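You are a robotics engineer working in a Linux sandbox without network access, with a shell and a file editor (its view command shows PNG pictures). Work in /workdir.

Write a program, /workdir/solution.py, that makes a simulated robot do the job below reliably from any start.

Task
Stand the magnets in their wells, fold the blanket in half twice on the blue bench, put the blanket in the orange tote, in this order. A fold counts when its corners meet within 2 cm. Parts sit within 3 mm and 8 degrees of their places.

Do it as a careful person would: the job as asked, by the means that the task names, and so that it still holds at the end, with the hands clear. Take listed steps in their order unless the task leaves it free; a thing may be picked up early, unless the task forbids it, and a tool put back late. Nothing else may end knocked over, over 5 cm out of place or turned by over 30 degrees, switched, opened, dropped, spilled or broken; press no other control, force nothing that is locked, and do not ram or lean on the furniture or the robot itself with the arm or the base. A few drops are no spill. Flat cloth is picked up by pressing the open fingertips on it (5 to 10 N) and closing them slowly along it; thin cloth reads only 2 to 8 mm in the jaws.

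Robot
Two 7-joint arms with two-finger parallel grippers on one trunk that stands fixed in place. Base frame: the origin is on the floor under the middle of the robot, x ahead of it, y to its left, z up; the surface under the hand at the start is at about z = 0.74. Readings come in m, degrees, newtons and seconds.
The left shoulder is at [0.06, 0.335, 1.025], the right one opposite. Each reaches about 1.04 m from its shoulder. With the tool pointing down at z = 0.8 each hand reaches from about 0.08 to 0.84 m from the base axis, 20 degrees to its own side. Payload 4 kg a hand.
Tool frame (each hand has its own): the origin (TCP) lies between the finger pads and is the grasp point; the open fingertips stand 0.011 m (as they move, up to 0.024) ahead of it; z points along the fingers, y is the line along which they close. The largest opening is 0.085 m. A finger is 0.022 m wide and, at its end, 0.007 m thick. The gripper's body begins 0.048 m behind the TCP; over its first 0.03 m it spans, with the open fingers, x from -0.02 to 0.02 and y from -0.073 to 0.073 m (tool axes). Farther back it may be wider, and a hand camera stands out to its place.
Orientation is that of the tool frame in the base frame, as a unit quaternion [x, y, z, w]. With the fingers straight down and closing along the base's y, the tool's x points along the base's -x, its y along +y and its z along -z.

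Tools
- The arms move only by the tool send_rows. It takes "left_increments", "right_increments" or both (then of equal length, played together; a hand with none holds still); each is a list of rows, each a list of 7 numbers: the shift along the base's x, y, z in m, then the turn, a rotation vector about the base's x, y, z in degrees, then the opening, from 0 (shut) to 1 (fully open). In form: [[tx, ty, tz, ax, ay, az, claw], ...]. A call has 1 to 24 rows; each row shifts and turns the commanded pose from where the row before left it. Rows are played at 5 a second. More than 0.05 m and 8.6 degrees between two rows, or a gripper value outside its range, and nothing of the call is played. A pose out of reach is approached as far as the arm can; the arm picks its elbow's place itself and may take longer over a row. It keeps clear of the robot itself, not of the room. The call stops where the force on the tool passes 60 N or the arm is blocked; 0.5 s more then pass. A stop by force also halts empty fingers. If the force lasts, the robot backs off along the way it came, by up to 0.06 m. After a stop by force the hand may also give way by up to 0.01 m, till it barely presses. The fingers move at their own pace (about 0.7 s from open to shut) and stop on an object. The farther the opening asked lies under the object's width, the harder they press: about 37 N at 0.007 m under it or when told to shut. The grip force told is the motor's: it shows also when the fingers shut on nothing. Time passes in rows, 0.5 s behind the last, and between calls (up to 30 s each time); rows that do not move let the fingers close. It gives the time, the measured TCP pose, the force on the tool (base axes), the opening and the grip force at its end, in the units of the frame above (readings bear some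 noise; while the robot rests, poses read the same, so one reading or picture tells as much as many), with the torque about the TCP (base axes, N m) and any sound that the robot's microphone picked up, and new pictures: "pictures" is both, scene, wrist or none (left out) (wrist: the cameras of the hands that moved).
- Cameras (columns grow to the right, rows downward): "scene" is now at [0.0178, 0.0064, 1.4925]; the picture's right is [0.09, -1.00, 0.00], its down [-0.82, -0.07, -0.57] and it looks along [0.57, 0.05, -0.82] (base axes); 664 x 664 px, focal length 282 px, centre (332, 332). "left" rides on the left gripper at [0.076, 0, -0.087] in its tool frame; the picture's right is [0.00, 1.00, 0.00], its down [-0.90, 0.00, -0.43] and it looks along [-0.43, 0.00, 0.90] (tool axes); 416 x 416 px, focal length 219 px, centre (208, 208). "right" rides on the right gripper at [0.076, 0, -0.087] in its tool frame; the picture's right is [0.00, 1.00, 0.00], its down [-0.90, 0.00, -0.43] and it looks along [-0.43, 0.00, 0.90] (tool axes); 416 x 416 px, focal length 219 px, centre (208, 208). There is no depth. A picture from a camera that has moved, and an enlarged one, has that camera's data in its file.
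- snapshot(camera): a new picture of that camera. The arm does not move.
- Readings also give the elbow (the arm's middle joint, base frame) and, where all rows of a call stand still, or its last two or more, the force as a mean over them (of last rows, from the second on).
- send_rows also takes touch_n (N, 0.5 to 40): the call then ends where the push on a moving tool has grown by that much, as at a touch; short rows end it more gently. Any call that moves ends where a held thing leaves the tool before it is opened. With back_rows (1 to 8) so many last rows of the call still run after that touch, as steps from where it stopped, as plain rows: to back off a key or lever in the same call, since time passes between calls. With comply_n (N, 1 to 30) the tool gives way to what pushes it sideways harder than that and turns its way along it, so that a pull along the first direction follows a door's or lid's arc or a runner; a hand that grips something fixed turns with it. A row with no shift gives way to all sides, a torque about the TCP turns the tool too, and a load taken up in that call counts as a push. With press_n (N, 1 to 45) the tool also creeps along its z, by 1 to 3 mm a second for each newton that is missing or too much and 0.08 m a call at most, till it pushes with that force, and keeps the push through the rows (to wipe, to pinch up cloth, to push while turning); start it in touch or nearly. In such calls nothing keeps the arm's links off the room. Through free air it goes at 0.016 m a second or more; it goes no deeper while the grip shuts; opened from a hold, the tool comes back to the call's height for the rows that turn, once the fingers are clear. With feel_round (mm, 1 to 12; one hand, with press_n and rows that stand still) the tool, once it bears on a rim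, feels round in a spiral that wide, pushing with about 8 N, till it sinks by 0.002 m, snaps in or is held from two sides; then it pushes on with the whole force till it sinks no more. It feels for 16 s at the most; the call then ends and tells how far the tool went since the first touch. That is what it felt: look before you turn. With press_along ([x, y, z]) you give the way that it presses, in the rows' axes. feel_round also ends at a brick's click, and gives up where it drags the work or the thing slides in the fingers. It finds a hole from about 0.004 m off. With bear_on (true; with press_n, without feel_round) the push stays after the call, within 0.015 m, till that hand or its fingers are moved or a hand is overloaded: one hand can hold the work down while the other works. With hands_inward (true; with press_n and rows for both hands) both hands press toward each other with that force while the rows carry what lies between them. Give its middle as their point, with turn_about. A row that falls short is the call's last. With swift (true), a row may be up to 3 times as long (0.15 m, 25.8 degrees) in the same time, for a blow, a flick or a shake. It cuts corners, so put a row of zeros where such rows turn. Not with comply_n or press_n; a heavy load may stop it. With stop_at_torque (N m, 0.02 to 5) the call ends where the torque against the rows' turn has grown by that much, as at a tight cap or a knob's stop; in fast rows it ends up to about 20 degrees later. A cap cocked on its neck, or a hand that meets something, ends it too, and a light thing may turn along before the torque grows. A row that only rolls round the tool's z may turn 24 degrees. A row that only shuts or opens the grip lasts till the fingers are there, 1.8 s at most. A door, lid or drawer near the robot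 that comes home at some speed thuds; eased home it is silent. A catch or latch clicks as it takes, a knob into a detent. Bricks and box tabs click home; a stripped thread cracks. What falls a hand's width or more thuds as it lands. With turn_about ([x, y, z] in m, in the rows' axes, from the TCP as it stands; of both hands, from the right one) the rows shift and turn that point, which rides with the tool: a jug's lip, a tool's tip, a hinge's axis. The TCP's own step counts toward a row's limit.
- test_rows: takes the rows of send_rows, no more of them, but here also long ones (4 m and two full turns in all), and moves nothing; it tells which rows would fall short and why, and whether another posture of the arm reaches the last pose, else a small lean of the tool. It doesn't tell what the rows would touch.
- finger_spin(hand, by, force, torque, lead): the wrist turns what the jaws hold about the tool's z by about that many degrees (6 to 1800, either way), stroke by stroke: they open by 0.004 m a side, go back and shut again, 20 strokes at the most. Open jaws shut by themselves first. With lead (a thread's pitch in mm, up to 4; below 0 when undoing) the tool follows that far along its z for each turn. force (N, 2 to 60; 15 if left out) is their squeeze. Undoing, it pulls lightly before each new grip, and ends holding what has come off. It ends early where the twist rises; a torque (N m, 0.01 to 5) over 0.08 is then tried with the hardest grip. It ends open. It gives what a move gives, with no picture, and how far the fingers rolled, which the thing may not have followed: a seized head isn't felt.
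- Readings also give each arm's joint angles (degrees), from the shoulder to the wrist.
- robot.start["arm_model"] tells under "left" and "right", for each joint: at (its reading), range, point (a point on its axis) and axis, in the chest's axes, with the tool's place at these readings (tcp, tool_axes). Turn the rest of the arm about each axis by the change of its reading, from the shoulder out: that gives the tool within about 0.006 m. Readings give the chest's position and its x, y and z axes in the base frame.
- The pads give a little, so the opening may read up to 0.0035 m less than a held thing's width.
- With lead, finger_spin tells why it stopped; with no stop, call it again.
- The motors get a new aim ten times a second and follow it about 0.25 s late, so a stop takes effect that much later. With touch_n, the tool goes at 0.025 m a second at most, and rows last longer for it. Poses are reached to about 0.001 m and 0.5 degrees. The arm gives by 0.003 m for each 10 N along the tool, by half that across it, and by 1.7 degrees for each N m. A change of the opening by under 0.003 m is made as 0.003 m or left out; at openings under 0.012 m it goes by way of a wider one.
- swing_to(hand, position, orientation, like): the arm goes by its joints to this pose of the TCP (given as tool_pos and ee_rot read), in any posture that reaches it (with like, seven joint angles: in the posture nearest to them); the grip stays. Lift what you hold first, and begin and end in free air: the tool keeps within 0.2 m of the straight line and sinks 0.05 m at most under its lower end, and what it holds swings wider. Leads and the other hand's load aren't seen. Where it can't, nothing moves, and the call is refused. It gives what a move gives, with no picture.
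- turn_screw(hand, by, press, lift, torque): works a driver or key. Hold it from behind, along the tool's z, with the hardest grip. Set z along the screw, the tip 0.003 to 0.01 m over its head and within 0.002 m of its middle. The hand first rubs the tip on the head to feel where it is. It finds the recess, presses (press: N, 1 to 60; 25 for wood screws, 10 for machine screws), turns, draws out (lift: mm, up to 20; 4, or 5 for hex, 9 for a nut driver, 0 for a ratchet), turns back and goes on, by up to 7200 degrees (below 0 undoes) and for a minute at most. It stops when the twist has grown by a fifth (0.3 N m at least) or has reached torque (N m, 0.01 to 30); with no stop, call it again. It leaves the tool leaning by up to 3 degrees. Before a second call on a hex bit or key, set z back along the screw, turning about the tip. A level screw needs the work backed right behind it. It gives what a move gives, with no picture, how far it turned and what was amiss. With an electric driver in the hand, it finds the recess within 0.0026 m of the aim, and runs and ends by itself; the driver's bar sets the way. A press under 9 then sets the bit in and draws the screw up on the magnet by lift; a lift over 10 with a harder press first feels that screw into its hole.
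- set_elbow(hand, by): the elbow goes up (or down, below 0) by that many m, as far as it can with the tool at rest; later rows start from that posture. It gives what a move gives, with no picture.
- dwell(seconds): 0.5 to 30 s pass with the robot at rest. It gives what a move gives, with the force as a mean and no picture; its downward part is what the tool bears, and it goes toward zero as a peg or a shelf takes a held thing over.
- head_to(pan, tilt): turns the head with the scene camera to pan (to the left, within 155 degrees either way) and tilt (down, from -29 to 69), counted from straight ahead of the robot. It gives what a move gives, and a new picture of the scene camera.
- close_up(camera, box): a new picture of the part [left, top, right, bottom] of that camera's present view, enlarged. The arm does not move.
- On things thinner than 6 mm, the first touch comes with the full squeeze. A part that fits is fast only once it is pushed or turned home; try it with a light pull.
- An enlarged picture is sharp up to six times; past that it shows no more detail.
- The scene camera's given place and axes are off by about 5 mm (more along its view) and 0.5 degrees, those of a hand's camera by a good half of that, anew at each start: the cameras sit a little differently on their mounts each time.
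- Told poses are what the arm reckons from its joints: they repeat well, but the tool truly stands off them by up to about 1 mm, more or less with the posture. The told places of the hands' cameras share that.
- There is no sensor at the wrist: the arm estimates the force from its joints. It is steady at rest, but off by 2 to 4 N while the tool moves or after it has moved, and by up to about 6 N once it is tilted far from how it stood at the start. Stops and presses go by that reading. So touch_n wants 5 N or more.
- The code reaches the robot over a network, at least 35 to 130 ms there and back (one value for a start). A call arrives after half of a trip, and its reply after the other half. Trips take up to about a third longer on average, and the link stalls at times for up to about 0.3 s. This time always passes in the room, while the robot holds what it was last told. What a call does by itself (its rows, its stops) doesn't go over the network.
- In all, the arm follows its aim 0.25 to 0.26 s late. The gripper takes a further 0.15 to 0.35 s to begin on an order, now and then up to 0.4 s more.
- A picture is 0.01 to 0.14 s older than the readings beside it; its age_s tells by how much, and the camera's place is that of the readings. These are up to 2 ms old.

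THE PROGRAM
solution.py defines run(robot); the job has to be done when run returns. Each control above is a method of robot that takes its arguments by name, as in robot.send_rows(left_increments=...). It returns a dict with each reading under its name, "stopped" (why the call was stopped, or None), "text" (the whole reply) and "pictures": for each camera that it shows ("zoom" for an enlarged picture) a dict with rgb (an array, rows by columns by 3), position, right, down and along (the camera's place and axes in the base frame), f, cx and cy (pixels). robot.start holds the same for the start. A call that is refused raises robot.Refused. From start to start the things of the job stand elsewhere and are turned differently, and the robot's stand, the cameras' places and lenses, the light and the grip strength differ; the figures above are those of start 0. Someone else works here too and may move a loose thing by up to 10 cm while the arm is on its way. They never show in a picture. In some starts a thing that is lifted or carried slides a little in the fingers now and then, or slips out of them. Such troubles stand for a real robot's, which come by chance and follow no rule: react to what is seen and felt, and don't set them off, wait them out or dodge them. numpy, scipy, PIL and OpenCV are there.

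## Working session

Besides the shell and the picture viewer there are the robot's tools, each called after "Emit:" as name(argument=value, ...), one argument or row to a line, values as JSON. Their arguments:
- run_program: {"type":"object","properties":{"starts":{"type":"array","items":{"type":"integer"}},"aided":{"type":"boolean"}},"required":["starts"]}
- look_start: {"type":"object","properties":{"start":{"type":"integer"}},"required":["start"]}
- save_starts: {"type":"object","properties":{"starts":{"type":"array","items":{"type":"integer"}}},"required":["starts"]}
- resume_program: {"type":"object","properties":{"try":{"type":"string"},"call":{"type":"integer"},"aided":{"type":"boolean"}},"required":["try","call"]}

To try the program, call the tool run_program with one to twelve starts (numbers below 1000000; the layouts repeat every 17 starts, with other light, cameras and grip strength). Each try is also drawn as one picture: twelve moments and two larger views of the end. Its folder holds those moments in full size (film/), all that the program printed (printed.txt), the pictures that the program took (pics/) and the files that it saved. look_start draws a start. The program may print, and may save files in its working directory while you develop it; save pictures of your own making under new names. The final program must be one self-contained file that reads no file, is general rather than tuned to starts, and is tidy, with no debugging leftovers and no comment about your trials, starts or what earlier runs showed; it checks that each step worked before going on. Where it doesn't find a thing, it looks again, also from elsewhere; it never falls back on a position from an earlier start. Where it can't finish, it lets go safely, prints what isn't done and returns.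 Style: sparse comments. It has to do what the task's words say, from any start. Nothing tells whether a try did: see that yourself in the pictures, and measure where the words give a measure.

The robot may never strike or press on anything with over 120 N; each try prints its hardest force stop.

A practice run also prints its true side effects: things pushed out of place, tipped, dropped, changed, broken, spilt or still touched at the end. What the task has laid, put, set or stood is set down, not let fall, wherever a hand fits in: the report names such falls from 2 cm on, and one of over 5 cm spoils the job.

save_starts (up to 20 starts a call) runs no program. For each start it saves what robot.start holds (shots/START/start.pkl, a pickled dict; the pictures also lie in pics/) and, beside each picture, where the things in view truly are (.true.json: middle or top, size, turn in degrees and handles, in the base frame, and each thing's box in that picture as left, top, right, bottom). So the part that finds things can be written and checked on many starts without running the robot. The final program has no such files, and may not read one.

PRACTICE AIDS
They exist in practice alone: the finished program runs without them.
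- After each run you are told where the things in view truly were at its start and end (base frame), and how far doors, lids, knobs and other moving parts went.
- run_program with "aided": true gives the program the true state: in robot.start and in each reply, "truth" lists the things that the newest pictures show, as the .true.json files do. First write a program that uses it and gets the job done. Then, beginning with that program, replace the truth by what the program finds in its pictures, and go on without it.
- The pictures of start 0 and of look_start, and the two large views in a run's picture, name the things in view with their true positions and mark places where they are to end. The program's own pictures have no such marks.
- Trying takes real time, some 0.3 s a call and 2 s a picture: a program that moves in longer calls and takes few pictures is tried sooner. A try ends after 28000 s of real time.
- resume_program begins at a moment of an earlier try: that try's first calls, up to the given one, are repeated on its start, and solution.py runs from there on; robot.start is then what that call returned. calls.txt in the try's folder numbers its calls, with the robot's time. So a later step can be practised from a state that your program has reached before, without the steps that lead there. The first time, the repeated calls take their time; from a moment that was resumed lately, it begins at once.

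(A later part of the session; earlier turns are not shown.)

```bash
cd /workdir && sed -n 1,520p dev/cloth.py
```

```text
# ---------------------------------------------------------------- the blanket: shapes

SHORT, LONG = 0.355, 0.475
DIAGONAL = math.hypot(SHORT, LONG)
JAWS, INSET, BEND, FOUR_PLIES = 0.058, 0.026, 0.003, 0.0034
HEM, LET_GO = 0.03, 0.035
RIDGE, LOOP, ROLL = 0.02, 0.053, 0.038  # cloth in the fingers: first fold, second fold, packet


def shortfall(opening):
    """How far the open fingertips stand behind the shut ones."""
    return 0.0134 * (opening / STROKE) ** 2.7


def trail(f, sign, length, taken, clear=0.025, last=0.015):
    """Stations that draw a hanging piece out flat round a frame's origin; `taken` of its length is in the fingers."""
    hang = length - taken
    path = ((-0.07, hang + clear), (0.07, hang - 0.055), (hang - 0.011, last + 0.026), (hang - 0.005, last))
    return [f.shifted(sign * (a - length / 2), up) for a, up in path]


def haul(edge, hang, last=0.015):
    """Stations that lower a hanging piece before the bench's edge and draw it up over that."""
    return [edge.shifted(a, up) for a, up in ((-0.04, hang + 0.04), (-0.04, 0.04), (0.02, 0.03), (hang + 0.03, last))]


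def haul_flaps(edge):
    """The same for the two free corners that hang from the diagonal."""
    return [edge.shifted(a, up) for a, up in ((0.15, 0.33), (-0.06, 0.32), (-0.06, 0.11), (0.05, 0.1), (0.29, 0.09))]


def crease(corners, trust=(1, 1)):
    """The line that best mirrors each side's two corners onto each other, and the width across."""
    left, right = corners.mean(1)
    f = line(left, right)

    def misfit(x):
        g = Frame(f(x[0]), f.az + x[1])
        return [t * e for t, (a, b) in zip(trust, corners) for e in ((a + b - 2 * g.origin) @ g.ahead, (a - b) @ g.left)]

    shift, turn = optimize.least_squares(misfit, [0, 0], x_scale=[0.001, 0.2], gtol=1e-14).x
    return Frame(f(shift), f.az + turn), norm(left - right)


def crossing(f, g):
    """Where the crosswise axes of two frames meet."""
    return f(0, g.local(f.origin)[0] / -(f.left @ g.ahead))


class Outline:
    """The blanket as one picture shows it, laid onto the bench top."""
    CELL = 0.0015

    def __init__(self, view, bench, centre, radius=0.45, z=TOP + 0.002):
        cells = grid(at(centre, z), radius, self.CELL)
        warm, green = view.sample((view.r - view.b) / (view.r + view.b), cells), view.sample(view.g / view.r, cells, 1)
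        cloth = (warm > 0.06) & (green > 0.68) & (view.sample(view.r, cells) > 35) & (bench.read(bench.space, cells) > -0.03)
        ring = next(iter(rings(ndimage.binary_opening(cloth, np.ones((3, 3))))), None)
        if ring is None or cv2.contourArea(ring) * self.CELL ** 2 < 0.001:
            raise Setback('the blanket is not in view')
        self.view = view
        self.inside = at(cells[filled(ring, cloth)], TOP)
        self.rim = at(cells[ring[:, 1], ring[:, 0]], TOP)
        backdrop = ndimage.binary_dilation((warm < -0.04) | (green < 0.62), np.ones((3, 3)), 4)
        self.clear = self.rim[backdrop[ring[:, 1], ring[:, 0]]]
        self.centre = self.inside.mean(0)

    def lobe(self, point, radius=0.04):
        """The share of a disc round a rim point that is cloth, and the way into the cloth."""
        near = self.inside[norm(self.inside - point) < radius]
        return len(near) * self.CELL ** 2 / (math.pi * radius ** 2), unit(near.mean(0) - point)

    def corner(self, toward):
        """The corner that stands out most that way, the way into it, and whether it lies flat and square."""
        index = (self.rim @ toward).argmax()
        tip = self.rim[index]
        ring = np.roll(self.rim, -index, 0)
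        a, b = line(ring[30], ring[4]), line(ring[-30], ring[-4])
        if abs(a.left @ b.left) < 0.35 and self.view.shows(tip) and norm(crossing(a, b) - tip) < 0.008:
            return crossing(a, b), unit(a.left + b.left), True
        return tip, self.lobe(tip)[1], False

    def edge(self, f, offsets, reach=0.04):
        """The straight edge near a frame's crosswise axis between two offsets, and how far the rim strays from it."""
        ahead, left = f.local(self.clear)
        near = (abs(ahead) < reach) & (left > min(offsets)) & (left < max(offsets))
        if near.sum() * self.CELL < 0.03:
            raise Setback('an edge of the blanket is not where it should be')
        fit = optimize.least_squares(lambda x: x[0] + x[1] * left[near] - ahead[near], [np.median(ahead[near]), 0],
                                     x_scale=[0.001, 0.01], loss='soft_l1', f_scale=0.001, gtol=1e-14)
        return Frame(f(fit.x[0]), f.az - math.degrees(fit.x[1])), np.percentile(abs(fit.fun), 90)

    def side(self, az, length):
        """The left and right end of the straight stretch of rim from which the cloth lies that way."""
        ends = cv2.approxPolyDP(self.rim[:, :2].astype(np.float32), 0.01, True)[:, 0]
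        ends = np.c_[ends, np.full(len(ends), TOP)]
        pairs = [(a, b) if line(a, b).local(self.centre)[0] > 0 else (b, a) for a, b in zip(ends, np.roll(ends, 1, 0))]
        a, b = max(pairs, key=lambda pair: norm(pair[0] - pair[1]) * (line(*pair).ahead @ way(az)))
        print('side', norm(a - b), wrap(line(a, b).az - az), [self.lobe(p)[0] for p in (a, b)])
        if not length - 0.06 < norm(a - b) < length + 0.025:
            raise Setback('no edge of the blanket lies straight')
        return [self.edge(Frame(p, line(a, b).az), (0.01 * s, 0.08 * s), 0.015)[0].origin for p, s in ((a, -1), (b, 1))]

    def corners(self, az):
        """Where the four edges meet, by side (left, right) and end (ahead, behind), and how ragged the edges are."""
        centre, _, turn = cv2.minAreaRect(self.rim[:, :2].astype(np.float32))
        edges = []
        for quarter in (0, 180, 90, -90):
            f = Frame(np.r_[centre, TOP], az + wrap(4 * (turn - az)) / 4 + quarter)
            ahead, left = f.local(self.rim)
            edges.append(self.edge(f.shifted(ahead.max()), 0.75 * np.array([left.min(), left.max()])))
        frames, strays = zip(*edges)
        return np.array([[crossing(side, end) for end in frames[:2]] for side in frames[2:]]), np.array(strays)


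# ---------------------------------------------------------------- the blanket: where to work

class Layout:
    """Chooses places and hand poses that both arms reach with ease."""

    def __init__(self, bench):
        self.bench = bench
        self.tails = {h: self.plan_tail(h) for h in HANDS}
        self.flaps = self.plan_flaps()
        self.picker, self.rough = self.plan_rough()

    def frames(self, footprint, turns, count=400):
        """Frames in which the points (ahead, left, margin) lie on free bench."""
        spots = self.bench.spots
        every = Frame(np.repeat(spots, len(turns), 0), np.tile(turns, len(spots)))
        lack = np.max([margin - self.bench.room(every(a, s)) for a, s, margin in footprint], 0)
        fitting = np.flatnonzero(lack <= max(np.sort(lack)[10], 0))
        near = norm(every.origin[fitting, :2]) < norm(every.origin[fitting, :2]).min() + 0.2
        return every[np.random.default_rng(0).permutation(fitting[near])[:count]]

    def plan_tail(self, holder):
        """Where one hand trails the lowest end over the bench for the other, and its poses on that way."""
        taker = OTHER[holder]
        turns = self.bench.front.az + SIDE[holder] * np.arange(30, 151, 15)
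        f = self.frames([(-0.12, 0, 0.09), (0.1, 0, 0.11), (0.3, 0, 0.08)], turns)
        track = [easiest(holder, f(a, 0, up), tilt=45, tilts=(0, 90)) for a, up in ((-0.12, 0.62), (0.13, 0.43), (0.38, 0.27))]
        cost = sum(c + self.hazard({holder: q, taker: resting(taker, self.bench.middle)}) for q, c in track)
        for a in (0, 0.17):
            q, c = choices(taker, f(a), f.az, 10, (-20, 40))
            cost += (c + self.hazard({taker: q, holder: track[-1][0][:, None]})).min(-1)
        return f[cost.argmin()], [q[cost.argmin()] for q, _ in track]

    def plan_flaps(self):
        """Where at the bench's edge the blanket is drawn up when it hangs from its diagonal."""
        edge = self.bench.edge(0.23)
        cramped = sum(np.maximum(0.06 - self.bench.read(self.bench.clutter, edge(0.29, s * 0.27)), 0) for s in (-1, 1))
        return edge[(self.effort(self.abreast(haul_flaps(edge), DIAGONAL - 0.07)) + 60 * cramped).argmin()]

    def sheets(self, length, width):
        """Frames that face away from the robot, with room for the flat blanket."""
        turns = self.bench.front.az + np.arange(-120, 121, 7.5)
        turns = turns[abs(wrap(turns - heading(self.bench.middle) / 2)) < 70]
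        return self.frames([(a * length / 2, s * width / 2, 0.02) for s in (1, 0, -1) for a in (1.1, 0.3, -0.3, -1)], turns, 250)

    def plan_rough(self):
        """The hand that takes a flap, and where to lay the blanket so that the short edge on its side is within reach."""
        f = self.sheets(SHORT, LONG)
        laying = self.effort(self.laying(f, LONG - 0.06))
        plans = []
        for h in HANDS:
            side = Frame(f(0, SIDE[h] * (LONG / 2 - HEM)), f.az)
            cost = laying + 2 * np.minimum(*(self.astride(side.turned(turn), SHORT)[1] for turn in (90, -90)))
            plans.append((cost.min(), h, f[cost.argmin()]))
        print('rough', [(round(float(c), 1), h, float(f.az)) for c, h, f in plans])
        return min(plans, key=lambda plan: plan[0])[1:]

    def plan_spread(self, hem, width):
        """The grips for a line along a short edge; the stations that draw the blanket out; its frame, facing that edge."""
        front, f = self.bench.edge(SHORT / 2 + 0.02), self.sheets(LONG, SHORT)
        hauled = front.shifted(0.03 + LONG / 2)
        ways = [(sign, f, trail(f, sign, LONG, HEM + RIDGE, last=LET_GO), 2) for sign in (1, -1)]
        plans = []
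        for sign, f, stations, bias in (*ways, (1, hauled, haul(front, LONG - HEM - RIDGE, LET_GO), 0)):
            start = hem.turned(90 + 90 * sign)
            grips, pinching = self.astride(start, width)
            cost = bias + 2 * (pinching + self.astride(f, SHORT)[1]) + self.effort(self.track(start, grips, stations))
            best = cost.argmin()
            plans.append((cost[best], grips, [g[best] for g in stations], f[best], sign))
        print('spreading', [(round(float(c), 1), float(f.az), s) for c, _, _, f, s in plans])
        return min(plans, key=lambda plan: plan[0])[1:]

    def hazard(self, poses):
        """A cost for hands that come near each other or the things on the bench."""
        low = sum(np.maximum(0.01 - self.bench.headroom(balls(h, poses[h])[..., 1:8, :], RADII[1:8]), 0) for h in HANDS)
        return (np.maximum(0.06 - clearance(poses), 0) / 0.04) ** 2 + (low / 0.01) ** 2

    def pair(self, options):
        """The best of both hands' choices taken together, and its cost."""
        (a, left), (b, right) = (options[h] for h in HANDS)
        cost = left[..., :, None] + right[..., None, :] + self.hazard({'left': a[..., :, None, :], 'right': b[..., None, :, :]})
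        cost = cost.reshape(left.shape[:-1] + (-1,))
        i, j = np.divmod(cost.argmin(-1), right.shape[-1])
        return {'left': pick(a, i), 'right': pick(b, j)}, cost.min(-1)

    def effort(self, track):
        """A quick estimate of a track's cost."""
        return sum(sum(c.min(-1) for _, c in options.values())
                   + np.minimum(self.hazard({h: pick(q, c.argmin(-1)) for h, (q, c) in options.items()}), 1)
                   for options in track)

    def astride(self, f, width):
        """The best poses for pinching the two ends of a crease, and their cost."""
        turns, leans = np.repeat([-90, 90], 7), np.tile(np.arange(-20, 41, 10), 2)
        q = {h: pose(f(0, SIDE[h] * (width / 2 - INSET))[..., None, :], f.az[..., None] + turns, leans) for h in HANDS}
        return self.pair({h: (q[h], strain(h, q[h]) + ((leans - 5) / 60) ** 2) for h in HANDS})

    def abreast(self, stations, width):
        """Both hands' choices at each station, side by side and turned a little toward each other."""
        for g in stations:
            up = g.origin[..., 2].max() - TOP
            yield {h: choices(h, g(0, SIDE[h] * width / 2), g.az - SIDE[h] * 30, 100 * up - 15, (-40, 55 + 90 * up), 45)
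                   for h in HANDS}

    def laying(self, f, width):
        return self.abreast(trail(f, -1, SHORT, 0.035, last=LET_GO), width)

    def track(self, start, grips, stations):
        """Both hands' choices on the way that lifts a pinched line and takes it through the stations."""
        width = norm(grips['left'][:3] - grips['right'][:3])
        first = stations[0]
        lift = [Frame(at(start.origin + s * (first.origin - start.origin), TOP + r * (first.origin[..., 2] - TOP + 0.02)),
                      start.az + s * wrap(first.az - start.az)) for s, r in ((0.05, 0.5), (0.2, 1), (0.6, 1))]
        for g in lift + stations:
            up = g.origin[..., 2].max() - TOP
            options = {h: choices(h, g(0, SIDE[h] * width / 2), q[3] + g.az - start.az, q[4], (-20, 40 + 100 * up),
                                  roll=45 if up < 0.035 else 60) for h, q in grips.items()}
            yield {h: (q, cost + ((q[..., 4] - grips[h][4]) / 50) ** 2) for h, (q, cost) in options.items()}

    def into_tote(self, place, start, sign, length):
        """Stations that lay the packet across the tote."""
        f = Frame(place.origin, place.az + math.copysign(90, wrap(start.az - place.az)))
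        return trail(f.shifted(sign * 0.006, FLOOR), sign, length, ROLL, clear=0.05)

    def plan_folds(self, start, place):
        """Where at the bench's edge the first fold is drawn up; the second crease, and the way the packet is drawn."""
        edge, hang = self.bench.edge(SHORT / 2 + 0.02), LONG / 2 - RIDGE
        hauling = self.effort(self.track(start, self.astride(start, SHORT)[0], haul(edge, hang))) + norm(edge.origin - start.origin)
        plans = []
        for turn, sign in itertools.product((90, -90), (1, -1)):
            creases = Frame(edge(0.03 + LONG / 4), edge.az + turn)
            cost = hauling + sum(3 * self.astride(creases.shifted(sign * a), LONG / 2)[1] for a in (0, 0.08))
            f = creases[cost.argmin()]
            packing = self.track(f, self.astride(f, LONG / 2)[0], self.into_tote(place, f, sign, SHORT / 2))
            plans.append((cost.min() + sum(self.pair(options)[1] for options in packing), haul(edge[cost.argmin()], hang), f, sign))
        print('packing', [(round(float(c), 1), float(f.az), s) for c, _, f, s in plans])
        return min(plans, key=lambda plan: plan[0])[1:]


# ---------------------------------------------------------------- the blanket: handling

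class Blanket:
    def __init__(self, arms, bench, bed):
        self.arms, self.bench, self.layout = arms, bench, Layout(bench)
        self.bed = bed
        self.whereabouts = bench.heap

    def place(self):
        """The middle of the tote's large compartment."""
        return self.bench.tote.shifted(self.bed)

    def check_hold(self, *hands):
        if not all(self.arms.holds(h) for h in hands or HANDS):
            raise Setback('the blanket slipped out')

    def gather(self, poses, wide, narrow=0.012, above=0.04, drift=np.zeros(3)):
        """Presses the open fingertips on the cloth and draws them together along it; the hands go by drift meanwhile."""
        arms = self.arms
        for h in poses:
            arms.claw[h] = wide / STROKE
        arms.glide({h: [moved(q, (up + 0.00018 * abs(q[4])) * UP) for up in (above, 0.007 - shortfall(wide))]
                    for h, q in poses.items()})
        count = round((wide - narrow) / 0.006)
        widths = np.linspace(wide, narrow, count + 1)
        shifts = drift / count - 0.6 * np.diff(shortfall(widths))[:, None] * UP
        for rows in ([[0] * 6 + [wide / STROKE]] * 4, np.c_[shifts, np.zeros((count, 3)), widths[1:] / STROKE]):
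            arms.play({h: rows for h in poses}, press_n=8, press_along=[0, 0, -1])
        for h in poses:
            arms.claw[h] = narrow / STROKE
        print('pinch', [(arms.gap(h), arms.now[h + '_ft_force'][2]) for h in poses])

    def ease_off(self):
        self.arms.play({h: [[0, 0, 0.007, 0, 0, 0, self.arms.claw[h]]] for h in HANDS})

    def has_all_plies(self):
        self.arms.grip(HANDS, 0)
        print('pinch', [(self.arms.gap(h), self.arms.now[h + '_grasp_force']) for h in HANDS])
        return min(map(self.arms.gap, HANDS)) > FOUR_PLIES

    def lift(self, *hands):
        """Lifts what was pinched off the bench; tells whether it came along."""
        self.arms.play({h: [[0, 0, 0.012, 0, 0, 0, 0]] * 2 + [[0] * 7] for h in hands})
        return all(self.arms.holds(h) for h in hands)

    def pinch(self, hand, q, opening):
        self.gather({hand: q}, opening)
        self.arms.grip([hand], 0)
        return self.lift(hand)

    def beside(self, hand, q, cost):
        """The best of a hand's choices, with the other hand where it is."""
        cost = cost + self.layout.hazard({hand: q, OTHER[hand]: self.arms.pose(OTHER[hand])})
        return q.reshape(-1, 6)[cost.argmin()]

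    def carry(self, station, width):
        """Lifts both hands a little and brings them side by side."""
        goals = self.layout.pair(next(self.layout.abreast([station], width)))[0]
        self.arms.glide({h: [moved(self.arms.pose(h), 0.08 * UP), goals[h]] for h in HANDS})
        self.check_hold()

    def follow(self, track):
        """Lets the hanging piece come to rest, and lays it down through the last three stations."""
        track = [self.layout.pair(options)[0] for options in track]
        for part, step, rest in ((track[:-3], 0.04, 3), (track[-3:], 0.028, 0)):
            self.arms.glide({h: [p[h] for p in part] for h in HANDS}, step=step, rest=rest)
            print('follow', [self.arms.gap(h) for h in HANDS])
            self.check_hold()

    def sweep_off(self, ahead, opening=0.026, rise=0.0):
        """Opens the fingers and brushes the gathered cloth down ahead of them."""
        arms = self.arms
        arms.grip(HANDS, opening)
        steps = (0.006 * UP + ahead / 3, (0.008 + rise) * UP + ahead, 0.08 * UP + ahead)
        arms.glide({h: [moved(arms.pose(h), d) for d in steps] for h in HANDS}, step=0.02)

    def span(self):
        return norm(self.arms.tip('left') - self.arms.tip('right'))

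    def stretch(self, most):
        """Draws the hands apart until the cloth is taut; gives the span."""
        arms = self.arms
        between = arms.tip('left') - arms.tip('right')
        more = max(most - norm(between), 0.004) / 2 * unit(between)
        arms.glide({h: [moved(arms.pose(h), SIDE[h] * more)] for h in HANDS}, step=0.01, ease=False, touch_n=7)
        print('stretch', self.span())
        self.check_hold()
        return self.span()

    def put_down(self):
        """Sets whatever is held down on the free bench, and opens the hands."""
        arms = self.arms
        holders = [h for h in HANDS if arms.holds(h)]
        try:
            if holders:
                self.whereabouts = self.layout.flaps(0.25)
            if len(holders) == 2:
                for up in (0.45, 0.06):
                    self.carry(self.layout.flaps.shifted(0.25, up), min(self.span(), 0.3))
            elif holders:
                hand, = holders
                arms.withdraw(OTHER[hand])
                arms.go(hand, *(easiest(hand, at(spot, TOP + up), tilts=(-20, 40 + 100 * up))[0]
                                for spot, up in ((arms.tip(hand), 0.55), (self.whereabouts, 0.55), (self.whereabouts, 0.06))))
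        except Setback:
            pass
        arms.grip(HANDS, max(JAWS, *map(arms.gap, HANDS)))
        arms.rise(*HANDS)

    # From the heap to a short edge

    def take_any(self):
        """Pinches the heap at its most pointed end."""
        for attempt in range(4):
            outline = self.inspect(self.whereabouts, 0.33)
            self.whereabouts = outline.centre
            rim = outline.rim[::8]
            lobes = [outline.lobe(p) for p in rim]
            spots = rim + (0.03 + 0.012 * attempt) * np.array([inward for _, inward in lobes])
            hand = nearer(outline.centre)
            q, cost = easiest(hand, spots, swing=30)
            cost += 3 * np.array([share for share, _ in lobes]) - 2 * norm(rim - outline.centre)
            cost += (self.bench.read(self.bench.space, q) < 0.04) + 3 * (abs(self.bench.tote.outside(q)) < 0.05)
            self.arms.reach({hand: moved(q[cost.argmin()], 0.12 * UP)})
            if self.pinch(hand, q[cost.argmin()], JAWS + 0.008 * attempt):
                return hand
        raise Setback('could not pick up the blanket')

    def peek(self, hand, point):
        """The outline round a point, as the free hand sees it."""
        self.arms.claw[hand] = 1.0
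        self.arms.rise(hand, z=TOP + 0.1)
        return Outline(self.arms.view_from(hand, self.beside(hand, *sightings(hand, point))), self.bench, point, 0.3)

    def pinch_end(self, hand, point, headings, opening):
        """Pinches with the low edges of the fingertips astride a point."""
        q = self.beside(hand, *choices(hand, np.tile(point, (len(headings), 1)), np.array(headings), 10, (-20, 40), 30))
        return self.pinch(hand, moved(q, 0.011 * np.sign(q[4]) * at(axes(q)[0], 0)), opening)

    def take_tail(self, holder):
        """Lets the blanket hang, trails its lowest end over the bench, and pinches that with the other hand."""
        arms, taker = self.arms, OTHER[holder]
        f, track = self.layout.tails[holder]
        arms.withdraw(taker)
        arms.go(holder, easiest(holder, at(arms.tip(holder), track[0][2]), tilt=45, tilts=(0, 90))[0], track[0], rest=3)
        self.whereabouts = f(0.1)
        self.check_hold(holder)
        arms.go(holder, *track[1:], step=0.035)
        for attempt in range(3):
            self.check_hold(holder)
            tip, inward, square = self.peek(taker, f(0.08)).corner(-f.ahead)
            print('tail', f.local(tip), heading(inward) - f.az, square)
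            if self.pinch_end(taker, tip + (0.03 + 0.01 * attempt) * inward, heading(inward) + [0, 180], 0.044 + 0.01 * attempt):
                return
        raise Setback('could not pinch the trailing end')

    def hold_diagonal(self, holder):
        """Hand over hand, by the lowest end, until two opposite corners are held."""
        for _ in range(6):
            self.take_tail(holder)
            self.carry(self.layout.flaps.shifted(0.22, 0.22), min(self.span(), 0.42))
            if self.stretch(DIAGONAL) > DIAGONAL - 0.105:
                return
            holder = OTHER[holder]
        raise Setback('found no two opposite corners')

    def take_flap(self):
        """Lays the two free corners on the bench and changes one hand over to one; tells whether a long edge is held."""
        arms, f, picker = self.arms, self.layout.flaps, self.layout.picker
        self.follow(self.layout.abreast(haul_flaps(f), self.span() - 0.02))
        self.whereabouts = f(0.2)
        arms.grip([picker], STROKE)
        for attempt in range(3):
            outline = self.peek(picker, f(0.1, SIDE[picker] * 0.04))
            corners = [outline.corner(way(f.az + 180 - SIDE[picker] * turn)) for turn in (30, 15, 45, 0, -25)]
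            kept = arms.tip(OTHER[picker])
            print('flap', [(np.round(f.local(tip), 3), square, round(apart(tip, kept), 3)) for tip, _, square in corners])
            corners = [(tip, inward) for tip, inward, square in corners if square and f.local(tip)[0] < 0.2]
            if not corners:
                break
            tip, inward = max(corners, key=lambda corner: apart(corner[0], kept))
            if self.pinch_end(picker, tip + (0.031 + 0.003 * attempt) * inward, [heading(inward)], 0.043 + 0.004 * attempt):
                return apart(tip, kept) > SHORT - 0.03
        return False

    def hold_long_edge(self, holder):
        picker = self.layout.picker
        for _ in range(5):
            self.hold_diagonal(holder)
            if self.take_flap():
                self.carry(self.layout.rough.shifted(0, 0.38), min(self.span(), LONG - 0.11))
                if SHORT - 0.02 < self.stretch(LONG) < LONG - 0.01:
                    return
            holder = picker if self.arms.holds(picker) else OTHER[picker]
        raise Setback('could not get hold of a long edge')

    def let_go(self):
        self.arms.grip(HANDS, JAWS)
        self.arms.rise(*HANDS, z=TOP + 0.1)

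    def lay_roughly(self):
        """Lays the blanket down from its long edge; gives the ends of the short edge that hung from the flap."""
        f, side, width = self.layout.rough, SIDE[self.layout.picker], self.span() - 0.012
        self.follow(self.layout.laying(Frame(f(0, side * (LONG - 0.05 - width) / 2), f.az), width))
        self.let_go()
        self.whereabouts = f.origin
        return self.inspect(f(0, side * 0.12), 0.28).side(f.az - side * 90, SHORT)

    def spread(self, ends):
        """Takes the blanket by a short edge and draws it out flat; gives its corners, those of the trailing end first."""
        length = norm(ends[0] - ends[1])
        grips, stations, f, sign = self.layout.plan_spread(line(*ends).shifted(HEM), length - max(SHORT - 0.01 - length, 0))
        self.arms.reach({h: moved(q, 0.07 * UP) for h, q in grips.items()})
        self.gather(grips, 0.044)
        self.arms.grip(HANDS, 0)
        self.take_along(stations)
        self.let_go()
        corners = self.measure(f, LONG, SHORT)[:, ::-sign]
        corners[:, 1] = corners[:, 0] + LONG * unit(corners[:, 1] - corners[:, 0])
        return corners

    def unfold(self):
        self.hold_long_edge(self.take_any())
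        print('STAGE edge', self.arms.now['time'])
        return self.spread(self.lay_roughly())

    # Folding

    def inspect(self, centre, height, z=TOP + 0.002):
        """The outline from above, by the hand that gets there more easily."""
        hand = nearer(at(centre, TOP + height))
        view = self.arms.view_at(hand, eye(hand, centre - 0.05 * way(outward(hand, centre)), height))
        return Outline(view, self.bench, centre, z=z)

    def measure(self, f, length, width, z=TOP + 0.002):
        """The corners of the piece, which must lie flat and be of the given size."""
        self.whereabouts = f.origin
        corners, strays = self.inspect(f.origin, 0.1 + 0.45 * max(length, width), z).corners(f.az)
        lengths, widths = norm(corners[:, 0] - corners[:, 1]) - length, norm(corners[0] - corners[1]) - width
        print('size', 1000 * lengths, 1000 * widths, 1000 * strays, corners[..., :2].ravel())
        if max(abs(lengths).max(), abs(widths).max()) > 0.03:
            raise Setback('the blanket does not lie as it should')
        return corners

    def hover(self, f, width, height):
        """Takes both hands over the ends of a line; gives the outlines that they see."""
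        reply = self.arms.reach({h: moved(q, height * UP) for h, q in self.layout.astride(f, width)[0].items()}, 'wrist')
        return [Outline(self.arms.look(h, reply), self.bench, f.origin, 0.35) for h in HANDS]

    def refine(self, corners, ends):
        """The corners again, each side's as the hand over that side sees the given ends."""
        f, width = crease(corners)
        corners = corners.copy()
        for side, outline in enumerate(self.hover(f, width, 0.6 * norm(corners[0, 0] - corners[0, 1]) - 0.08)):
            inward = np.array([0.02, 0.11]) * (2 * side - 1)
            try:
                shifts = [outline.edge(Frame(corners[side, end], f.az), inward, 0.015)[0].origin - corners[side, end] for end in ends]
            except Setback:
                continue
            print('refine', side, [round(1000 * s @ f.ahead, 1) for s in shifts])
            corners[side] += shifts
        return corners

    def take_along(self, stations):
        """Lifts the pinched line, so that the plies hang together, and lays them down through the stations."""
```

```bash
cd /workdir && sed -n 520,600p dev/cloth.py; cat dev/room.py dev/dbg.py dev/resume.py dev/t28.py; cat dev/chk_plan2.py
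```

```text
        """Lifts the pinched line, so that the plies hang together, and lays them down through the stations."""
        grips = {h: self.arms.pose(h) for h in HANDS}
        if not self.lift(*HANDS):
            raise Setback('could not pinch the crease')
        self.follow(self.layout.track(line(*(at(grips[h][:3], TOP) for h in HANDS)), grips, stations))

    def fold_once(self, corners):
        """Folds the long way, by the crease; gives the plan for the second fold."""
        f, width = crease(self.refine(corners, [0]))
        stations, second, sign = self.layout.plan_folds(f, self.place())
        self.gather(self.layout.astride(f, width)[0], 0.042)
        self.arms.grip(HANDS, 0)
        self.take_along(stations)
        self.sweep_off(0.03 * stations[0].ahead)
        return self.measure(second, SHORT, LONG / 2), sign

    def fold_again(self, corners, sign):
        """Folds across the first fold; the ridge is gathered tall, so that the jaws hold both plies below its top."""
        arms = self.arms
        opener = HANDS[int((corners[0, 0] - corners[1, 0]) @ self.bench.ahead > 0)]
        f, width = crease(self.refine(corners, [0, 1]), [1 if h == opener else 0.4 for h in HANDS])
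        grips = self.layout.astride(f.shifted(-sign * BEND), width)[0]
        self.gather(grips, 0.076, 0.03)
        self.ease_off()
        arms.grip(HANDS, 0.076)
        self.gather(grips, 0.076, 0.022, above=0.003)
        self.ease_off()
        if not self.has_all_plies():
            raise Setback('could not pinch both plies')
        packet = f.shifted(sign * 0.02)
        self.take_along(trail(packet, sign, SHORT / 2, LOOP))
        self.sweep_off(0.03 * sign * f.ahead, 0.035, 0.02)
        return packet

    def take_packet(self, f, sign):
        """One finger of each hand holds the packet down, and the other rolls its crease up against that."""
        for _ in range(3):
            corners = self.measure(f, SHORT / 2 - 0.008, LONG / 2)
            ends = corners[:, int(sign > 0)]
            f, width = line(*corners.mean(1)), norm(ends[0] - ends[1])
            grips = self.layout.astride(line(*ends).shifted(sign * (0.124 + 0.031)), width)[0]
            for q in grips.values():
                q[5] = -2 * sign * (axes(q)[1] @ f.ahead)
            self.arms.reach({h: moved(q, 0.07 * UP) for h, q in grips.items()})
            self.gather(grips, 0.062, 0.016, drift=-0.023 * sign * f.ahead)
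            if self.has_all_plies():
                return f
            self.sweep_off(0.03 * sign * f.ahead, 0.035, 0.02)
        raise Setback('could not pick up the folded blanket')

    def put_away(self, packet, sign):
        stations = self.layout.into_tote(self.place(), self.take_packet(packet, sign), sign, SHORT / 2)
        self.take_along(stations)
        self.sweep_off(0.02 * sign * stations[0].ahead, 0.035, 0.02)
        self.measure(Frame(self.place().origin, stations[0].az), SHORT / 2 - 0.008, LONG / 2, TOP + FLOOR + 0.002)

    def fold_and_store(self, corners):
        corners, sign = self.fold_once(corners)
        self.bench.tote = survey_tote(self.arms, self.bench.tote)[0]
        self.put_away(self.fold_again(corners, sign), sign)


# ---------------------------------------------------------------- the tote and the bench

RIM, FLOOR = 0.032, 0.004


class Tote(Frame):
    """The tote's middle and long axis, as one view shows them."""

    def __init__(self, view, az):
        ring = next(iter(rings(view.orange())), None)
        if ring is None:
            raise Setback('the tote is not in view')
        rim = view.ground(ring, TOP + RIM)
        centre, size, turn = cv2.minAreaRect(rim[:, :2].astype(np.float32))
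        self.width, self.length = sorted(size)
        if not 0.12 < self.width < self.length < 0.6:
            raise Setback('the tote is not in view')
        turn += 90 * (size[0] < size[1])
        super().__init__(np.r_[centre, TOP], az + wrap(2 * (turn - az)) / 2)
        hull = cv2.contourArea(cv2.convexHull(rim[:, :2].astype(np.float32)))
        self.whole = view.shows(rim, 3).all() and hull > 0.94 * self.width * self.length

    def outside(self, points):
        """How far points lie outside the rim."""
        ahead, left = self.local(points)
        return np.maximum(abs(ahead) - self.length / 2, abs(left) - self.width / 2)

    def divider(self, well):
        """Where along the tote the wall behind the row of wells stands."""
        ahead = self.local(well)[0]
        return 2 * ahead - math.copysign(self.length / 2, ahead)


def sight_tote(arms):
    """The tote as the scene camera shows it."""
    view = arms.look('scene')
    pan = float(heading(view.axes[2]))
    for turn in (35, -35, 70, -70, 0):
        try:
            return Tote(view, pan)
        except Setback:
            view = arms.look('scene', arms.call('head_to', pan=pan + turn, tilt=50))
    raise Setback('the tote was not found')


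def survey_tote(arms, tote):
    """The tote and a view of it from above."""
    hand = nearer(tote(0, 0, 0.33))
    for back, aside in ((0.1, 0), (0.12, 0), (0.15, 0.06), (0.15, -0.06), (0.05, 0)):
        spot = tote.origin - back * way(outward(hand, tote.origin)) + aside * tote.left
        arms.rise(*HANDS, z=TOP + 0.08)
        view = arms.view_at(hand, eye(hand, spot, 0.3))
        try:
            tote = Tote(view, tote.az)
        except Setback:
            arms.reach({})
            tote = sight_tote(arms)
            continue
        print('tote', tote.origin, tote.az, tote.length, tote.width, tote.whole)
        if tote.whole and norm(tote.origin - spot) < back + 0.06:
            return tote, view
    raise Setback('got no clear view of the tote')


class Bench:
    """A map of the blue bench: its near edge, the blanket's place, and the room round that."""
    CELL, RADIUS = 0.005, 0.9

    def __init__(self, views, centre, tote):
        self.tote = tote
        self.cells = cells = grid(at(centre, TOP), self.RADIUS, self.CELL)
        blue = ndimage.binary_opening(np.any([v.sample(v.pale_blue(), cells) > 0.5 for v in views], 0), iterations=2)
        if not blue.any():
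            raise Setback('the bench is not in view')
        ring = rings(ndimage.binary_closing(blue, iterations=4))[0]
        hull = filled(cv2.convexHull(ring), blue)
        yellow = np.any([v.sample(v.yellow(), cells) > 0.5 for v in views], 0) & hull & ~blue
        heap = next(iter(rings(ndimage.binary_opening(yellow, iterations=2))), None)
        if heap is None:
            raise Setback('the blanket is not in view')
        heap = filled(heap, blue)
        self.heap = cells[heap].mean(0)
        free = (blue | ndimage.binary_dilation(heap, iterations=4)) & hull
        free = ~ndimage.binary_opening(~free, iterations=2, border_value=1) | (tote.outside(cells) < 0.03) & hull
        self.space = self.CELL * (ndimage.distance_transform_edt(free) - ndimage.distance_transform_edt(~free) - 2)
        self.clutter = self.CELL * ndimage.distance_transform_edt(~ndimage.binary_opening(hull & ~free, iterations=3))
        self.front = self.near_edge(ring)
        self.ahead = self.front.ahead
        self.depth = self.front.local(cells[hull])[0].max()
        spots = cells[::3, ::3].reshape(-1, 3)
        self.spots = spots[(self.room(spots) > 0.012) & (norm(spots - self.heap) < 0.55)]
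        self.middle = self.spots[self.room(self.spots).argmax()]

    def near_edge(self, ring):
        rim = self.cells[ring[:, 1], ring[:, 0]]
        corners = cv2.approxPolyDP(cv2.convexHull(ring), 3, True)[:, 0]
        corners = self.cells[corners[:, 1], corners[:, 0]]
        sides = [line(a, b) for a, b in zip(corners, np.roll(corners, 1, 0))]
        sides = [Frame(f.origin, f.az + 180 * (f.local(self.heap)[0] < 0)) for f in sides]
        f = max(sides, key=lambda f: (f.origin @ f.ahead > 0) * (abs(f.local(rim)[0]) < 0.015).sum())
        ahead, left = f.local(rim[abs(f.local(rim)[0]) < 0.02])
        slope, offset = np.polyfit(left, ahead, 1)
        return Frame(f(offset + 2 * self.CELL), wrap(f.az - math.degrees(slope)))

    def read(self, field, points):
        index = (points[..., :2] - self.cells[0, 0, :2]) / self.CELL
        values = ndimage.map_coordinates(field, index.reshape(-1, 2).T, order=1, mode='nearest')
        return values.reshape(index.shape[:-1])

    def room(self, points):
        """How far points lie from anything that is not free bench."""
        return np.minimum(self.read(self.space, points), self.tote.outside(points))

    def headroom(self, centres, radii):
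        """How far some balls keep from what stands on the bench and from the wall behind it."""
        outside = self.tote.outside(centres)
        floor = np.where(abs(outside) < 0.7 * radii + 0.004, RIM + 0.004, (outside < 0) * 0.008)
        floor = np.where(self.read(self.clutter, centres) < radii, 0.13, floor)
        wall = self.depth - 0.05 - self.front.local(centres)[0]
        return (np.minimum(centres[..., 2] - TOP - floor, wall) - radii).min(-1)

    def edge(self, margin):
        """Frames along the near edge that have free bench to both sides."""
        along = self.front.local(self.heap)[1] + np.arange(-0.5, 0.5, 0.01)[:, None]
        room = np.min([self.room(self.front(a, along + s * margin)) for a in (0.04, 0.14, 0.24) for s in (-1, 0, 1)], 0)
        along = along[room >= min(room.max(), 0.004)]
        return Frame(self.front(0, along), np.full(len(along), self.front.az))


def line(left, right):
    return Frame((left + right) / 2, heading(left - right) - 90)


def survey_bench(arms, tote):
    """Maps the bench from the head and both hands."""
    reply = arms.reach({}, pictures='both')
    bench = Bench([arms.look(camera, reply) for camera in ('scene', *HANDS)], arms.focus, tote)
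    arms.focus = bench.middle
    return bench


import time as _time, traceback as _tb, builtins as _bi, json as _json
np.set_printoptions(precision=4, suppress=True, linewidth=220, legacy='1.25')
_LOG = open('log.txt', 'w', buffering=1)
def print(*a):
    _LOG.write('## ' + ' '.join(map(str, a)) + '\n')
    if a[0] in ('size', 'follow', 'pinch', 'stretch', 'tail', 'flap', 'side') and _SPY and 'blanket' in _SPY[0].truth:
        c = _SPY[0].corners(); d = [int(1000 * norm(c[i] - c[j])) for i, j in ((0, 1), (1, 2), (2, 3), (3, 0), (0, 2), (1, 3))]
        rel = np.round(1000 * (c - c.mean(0))).astype(int).tolist() if max(d) < 80 else np.round(1000 * (c - [0, 0, TOP])).astype(int).tolist()
        _LOG.write(f'##      TRUE {d} {rel} top {_SPY[0].truth["blanket"]["top_z"]}\n')
_SPY = []

class Spy:
    def __init__(s, robot):
        _SPY.append(s); s.r = robot; s.start = robot.start; s.Refused = robot.Refused; s.n = 0; s.truth = {}; s.note(robot.start); s.t0 = _time.time(); s.last = None; s.cap = 1e9; s.t = 0
    def note(s, r):
        for t in r.get('truth') or []: s.truth[t['name']] = t
    def corners(s): return np.array(s.truth['blanket']['own_corners'])
    def __getattr__(s, name):
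        def f(**k):
            if s.t > s.cap: raise TimeoutError('cap')
            r = getattr(s.r, name)(**k); s.n += 1; s.note(r); s.t = r.get('time') or s.t
            who = '<'.join(x.name for x in _tb.extract_stack()[::-1] if x.name not in ('f', 'call', 'play', 'glide', 'go', '<module>', 'run', '<listcomp>', '<dictcomp>'))
            who = '<'.join(who.split('<')[:3])
            line = f'[{s.n}] {name} {who} t={r.get("time")} real={_time.time()-s.t0:.0f} {"+".join(r.get("pictures") or {})}'
            if 'time' in r:
                for h in HANDS:
                    if h + '_increments' in k or k.get('hand') == h:
                        tip = np.array(r[h + '_tool_pos']) + Rotation.from_quat(r[h + '_ee_rot']).apply([0, 0, TIP])
                        line += f' | {h[0]} {tip} F{r[h+"_ft_force"]} gap {r[h+"_finger_gap"]} g{r[h+"_grasp_force"]} q{np.round(r[h+"_joint angles"]).astype(int)}'
            _LOG.write(line + '\n')
            for l in r['text'].split('\n'):
                if not l.startswith(('left_', 'right_', 'time', 'chest', 'head pan', 'left joints', 'right joints', 'taken', 'stops so far')): _LOG.write('     > ' + l[:200] + '\n')
            if 'blanket' in s.truth and s.truth['blanket']['own_corners'] != s.last:
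                s.last = s.truth['blanket']['own_corners']
                _LOG.write(f'     c {s.last} open {s.truth["blanket"]["lies_open"]} top {s.truth["blanket"]["top_z"]}\n')
            return r
        return f


def resumed(robot, centre=(0.52, -0.265), az=0.0, claw=1.0):
    arms = Arms.__new__(Arms); arms.robot = robot; arms.now = robot.start; arms.claw = {h: claw for h in HANDS}; arms.gain = {}; arms.shift = {}
    tote = Tote.__new__(Tote); Frame.__init__(tote, np.array([*centre, TOP]), az); tote.length, tote.width = 0.345, 0.228
    bench = Bench.__new__(Bench); bench.tote = tote
    bench.cells = cells = grid(tote(0.1, 0.4), Bench.RADIUS, Bench.CELL)
    u, v = tote.local(cells)
    bench.space = np.minimum.reduce([u + 0.21, 0.42 - u, v + 0.21, 0.71 - v]); bench.clutter = np.maximum(0.71 - v, 0)
    bench.heap = tote(0.05, 0.42); bench.front = Frame(tote(-0.21, 0.3), az); bench.ahead = bench.front.ahead; bench.depth = 0.63
    spots = cells[::3, ::3].reshape(-1, 3)
    bench.spots = spots[(bench.room(spots) > 0.012) & (norm(spots - bench.heap) < 0.55)]
    bench.middle = bench.spots[bench.room(bench.spots).argmax()]
    arms.focus = bench.middle
    return arms, bench

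mm = lambda x: np.round(1000 * np.array(x)).astype(int).tolist()
def state(robot, arms, name, g):
    c = robot.corners(); d = c - c.mean(0)
    print(name, mm(np.c_[d @ g.ahead, d @ g.left, d[:, 2]]), 'worst', mm(max(norm(p - q) for p in c for q in c)), 'mid', mm(c.mean(0)), [arms.gap(h) for h in HANDS], robot.truth['blanket']['top_z'], robot.truth['blanket']['lies_open'])

def run(robot):
    robot = Spy(robot); robot.cap = 300
    try:
        arms = Arms(robot)
        for h in HANDS: arms.swing(h, arms.rest_pose(h))
        for h in HANDS: arms.look(h)
        tote = survey_tote(arms, sight_tote(arms))[0]
        b = Blanket(arms, survey_bench(arms, tote), 0.0275)
        for attempt in range(3):
            try:
                corners = b.unfold()
                robot.cap = 380
                print('STAGE flat', arms.now['time'])
                b.fold_and_store(corners)
                print('STAGE done', arms.now['time'])
                arms.reach({})
                break
            except Setback as e:
                print('SETBACK', e, arms.now['time'], '<'.join(x.name for x in _tb.extract_tb(e.__traceback__)[::-1]))
                arms.look('scene')
                if arms.now['time'] > 150: break
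                b.put_down()
    except Exception:
        print(_tb.format_exc())
        robot.cap = 1e9
        arms.look('scene')
exec(open('/workdir/dev/off.py').read()); exec(open('/workdir/dev/resume.py').read())
np.set_printoptions(precision=2,suppress=True,linewidth=200,legacy='1.25')
class R: start={}
def show(name,tr):
    print('  ',name,'clr %.2f'%min(clearance(p) for p in tr),'head %.2f'%min(bench.headroom(balls(h,p[h])[1:8],RADII[1:8]) for h in HANDS for p in tr))
    for h in HANDS: print('      ',h[0],' '.join('%.2f/%d(%d,%d,%d)'%(norm(joints(h,p[h])[0]-SHOULDER[h]),posture(h,p[h])[1],wrap(p[h][3]-outward(h,joints(h,p[h])[0])),p[h][4],p[h][5])+'!'*int(strain(h,p[h])>1) for p in tr))
what=sys.argv[1]
for s in map(int,sys.argv[2:] or [2,3,4,15,1,7,9]):
    T={t['name']:t for t in truth(s)}['tote']
    _,bench=resumed(R,T['centre'][:2],wrap(T['yaw']+90.0)); t=time.time(); tote=bench.tote
    uv=lambda f: (np.array(tote.local(f.origin)), float(wrap(f.az-tote.az)))
    print('=====',s); L=Layout(bench)
    print('flaps',uv(L.flaps),'rough',uv(L.rough),L.picker,'%.1fs'%(time.time()-t))
    go=lambda tr:[L.pair(o)[0] for o in tr]
    def beside(h,q,c,o): return {h:q.reshape(-1,6)[(c+L.hazard({h:q,OTHER[h]:o})).argmin()],OTHER[h]:o}
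    for h in HANDS*('t' in what):
        f,tr=L.tails[h]; k=OTHER[h]
        show('tail %s %s'%(h,uv(f)),[{h:q,k:resting(k,bench.middle)} for q in tr]+[beside(k,*sightings(k,f(0.08)),tr[-1])]+[beside(k,*choices(k,np.tile(f(a),(2,1)),f.az+np.array([0,180]),10,(-20,40),30),tr[-1]) for a in (0,0.17)])
    f=L.flaps; tr=go(L.abreast(haul_flaps(f),0.53)); p=L.picker; k=OTHER[p]
    if 'f' in what: show('flaps',tr+[beside(p,*sightings(p,f(0.1,SIDE[p]*0.04)),tr[-1][k]), beside(p,*choices(p,f(0.1,SIDE[p]*0.1),f.az,10,(-20,40),30),tr[-1][k])])
    if 'r' in what: show('rough',go(L.laying(L.rough,0.42)))
    hem=Frame(L.rough(0,SIDE[p]*(LONG/2-HEM)),L.rough.az-SIDE[p]*90); t=time.time()
    gr,st,sheet,sign=L.plan_spread(hem,SHORT)
    if 's' in what: show('spread %s %d %.1fs'%(uv(sheet),sign,time.time()-t),[gr]+go(L.track(line(*(at(gr[h][:3],TOP) for h in HANDS)),gr,st)))
    if '1' in what:
        gr=L.astride(sheet,SHORT)[0]; place=tote.shifted(0.0275); st,f,sign=L.plan_folds(sheet,place)
        show('fold1 %s'%(uv(f),),[gr]+go(L.track(sheet,gr,st)))
        gr=L.astride(f,LONG/2)[0]
        show('fold2',[gr]+go(L.track(f,gr,trail(f,sign,SHORT/2,LOOP))))
        f=f.shifted(sign*0.08); gr=L.astride(f,LONG/2)[0]
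        show('tote',[gr]+go(L.track(f,gr,L.into_tote(place,f,sign,SHORT/2))))
```

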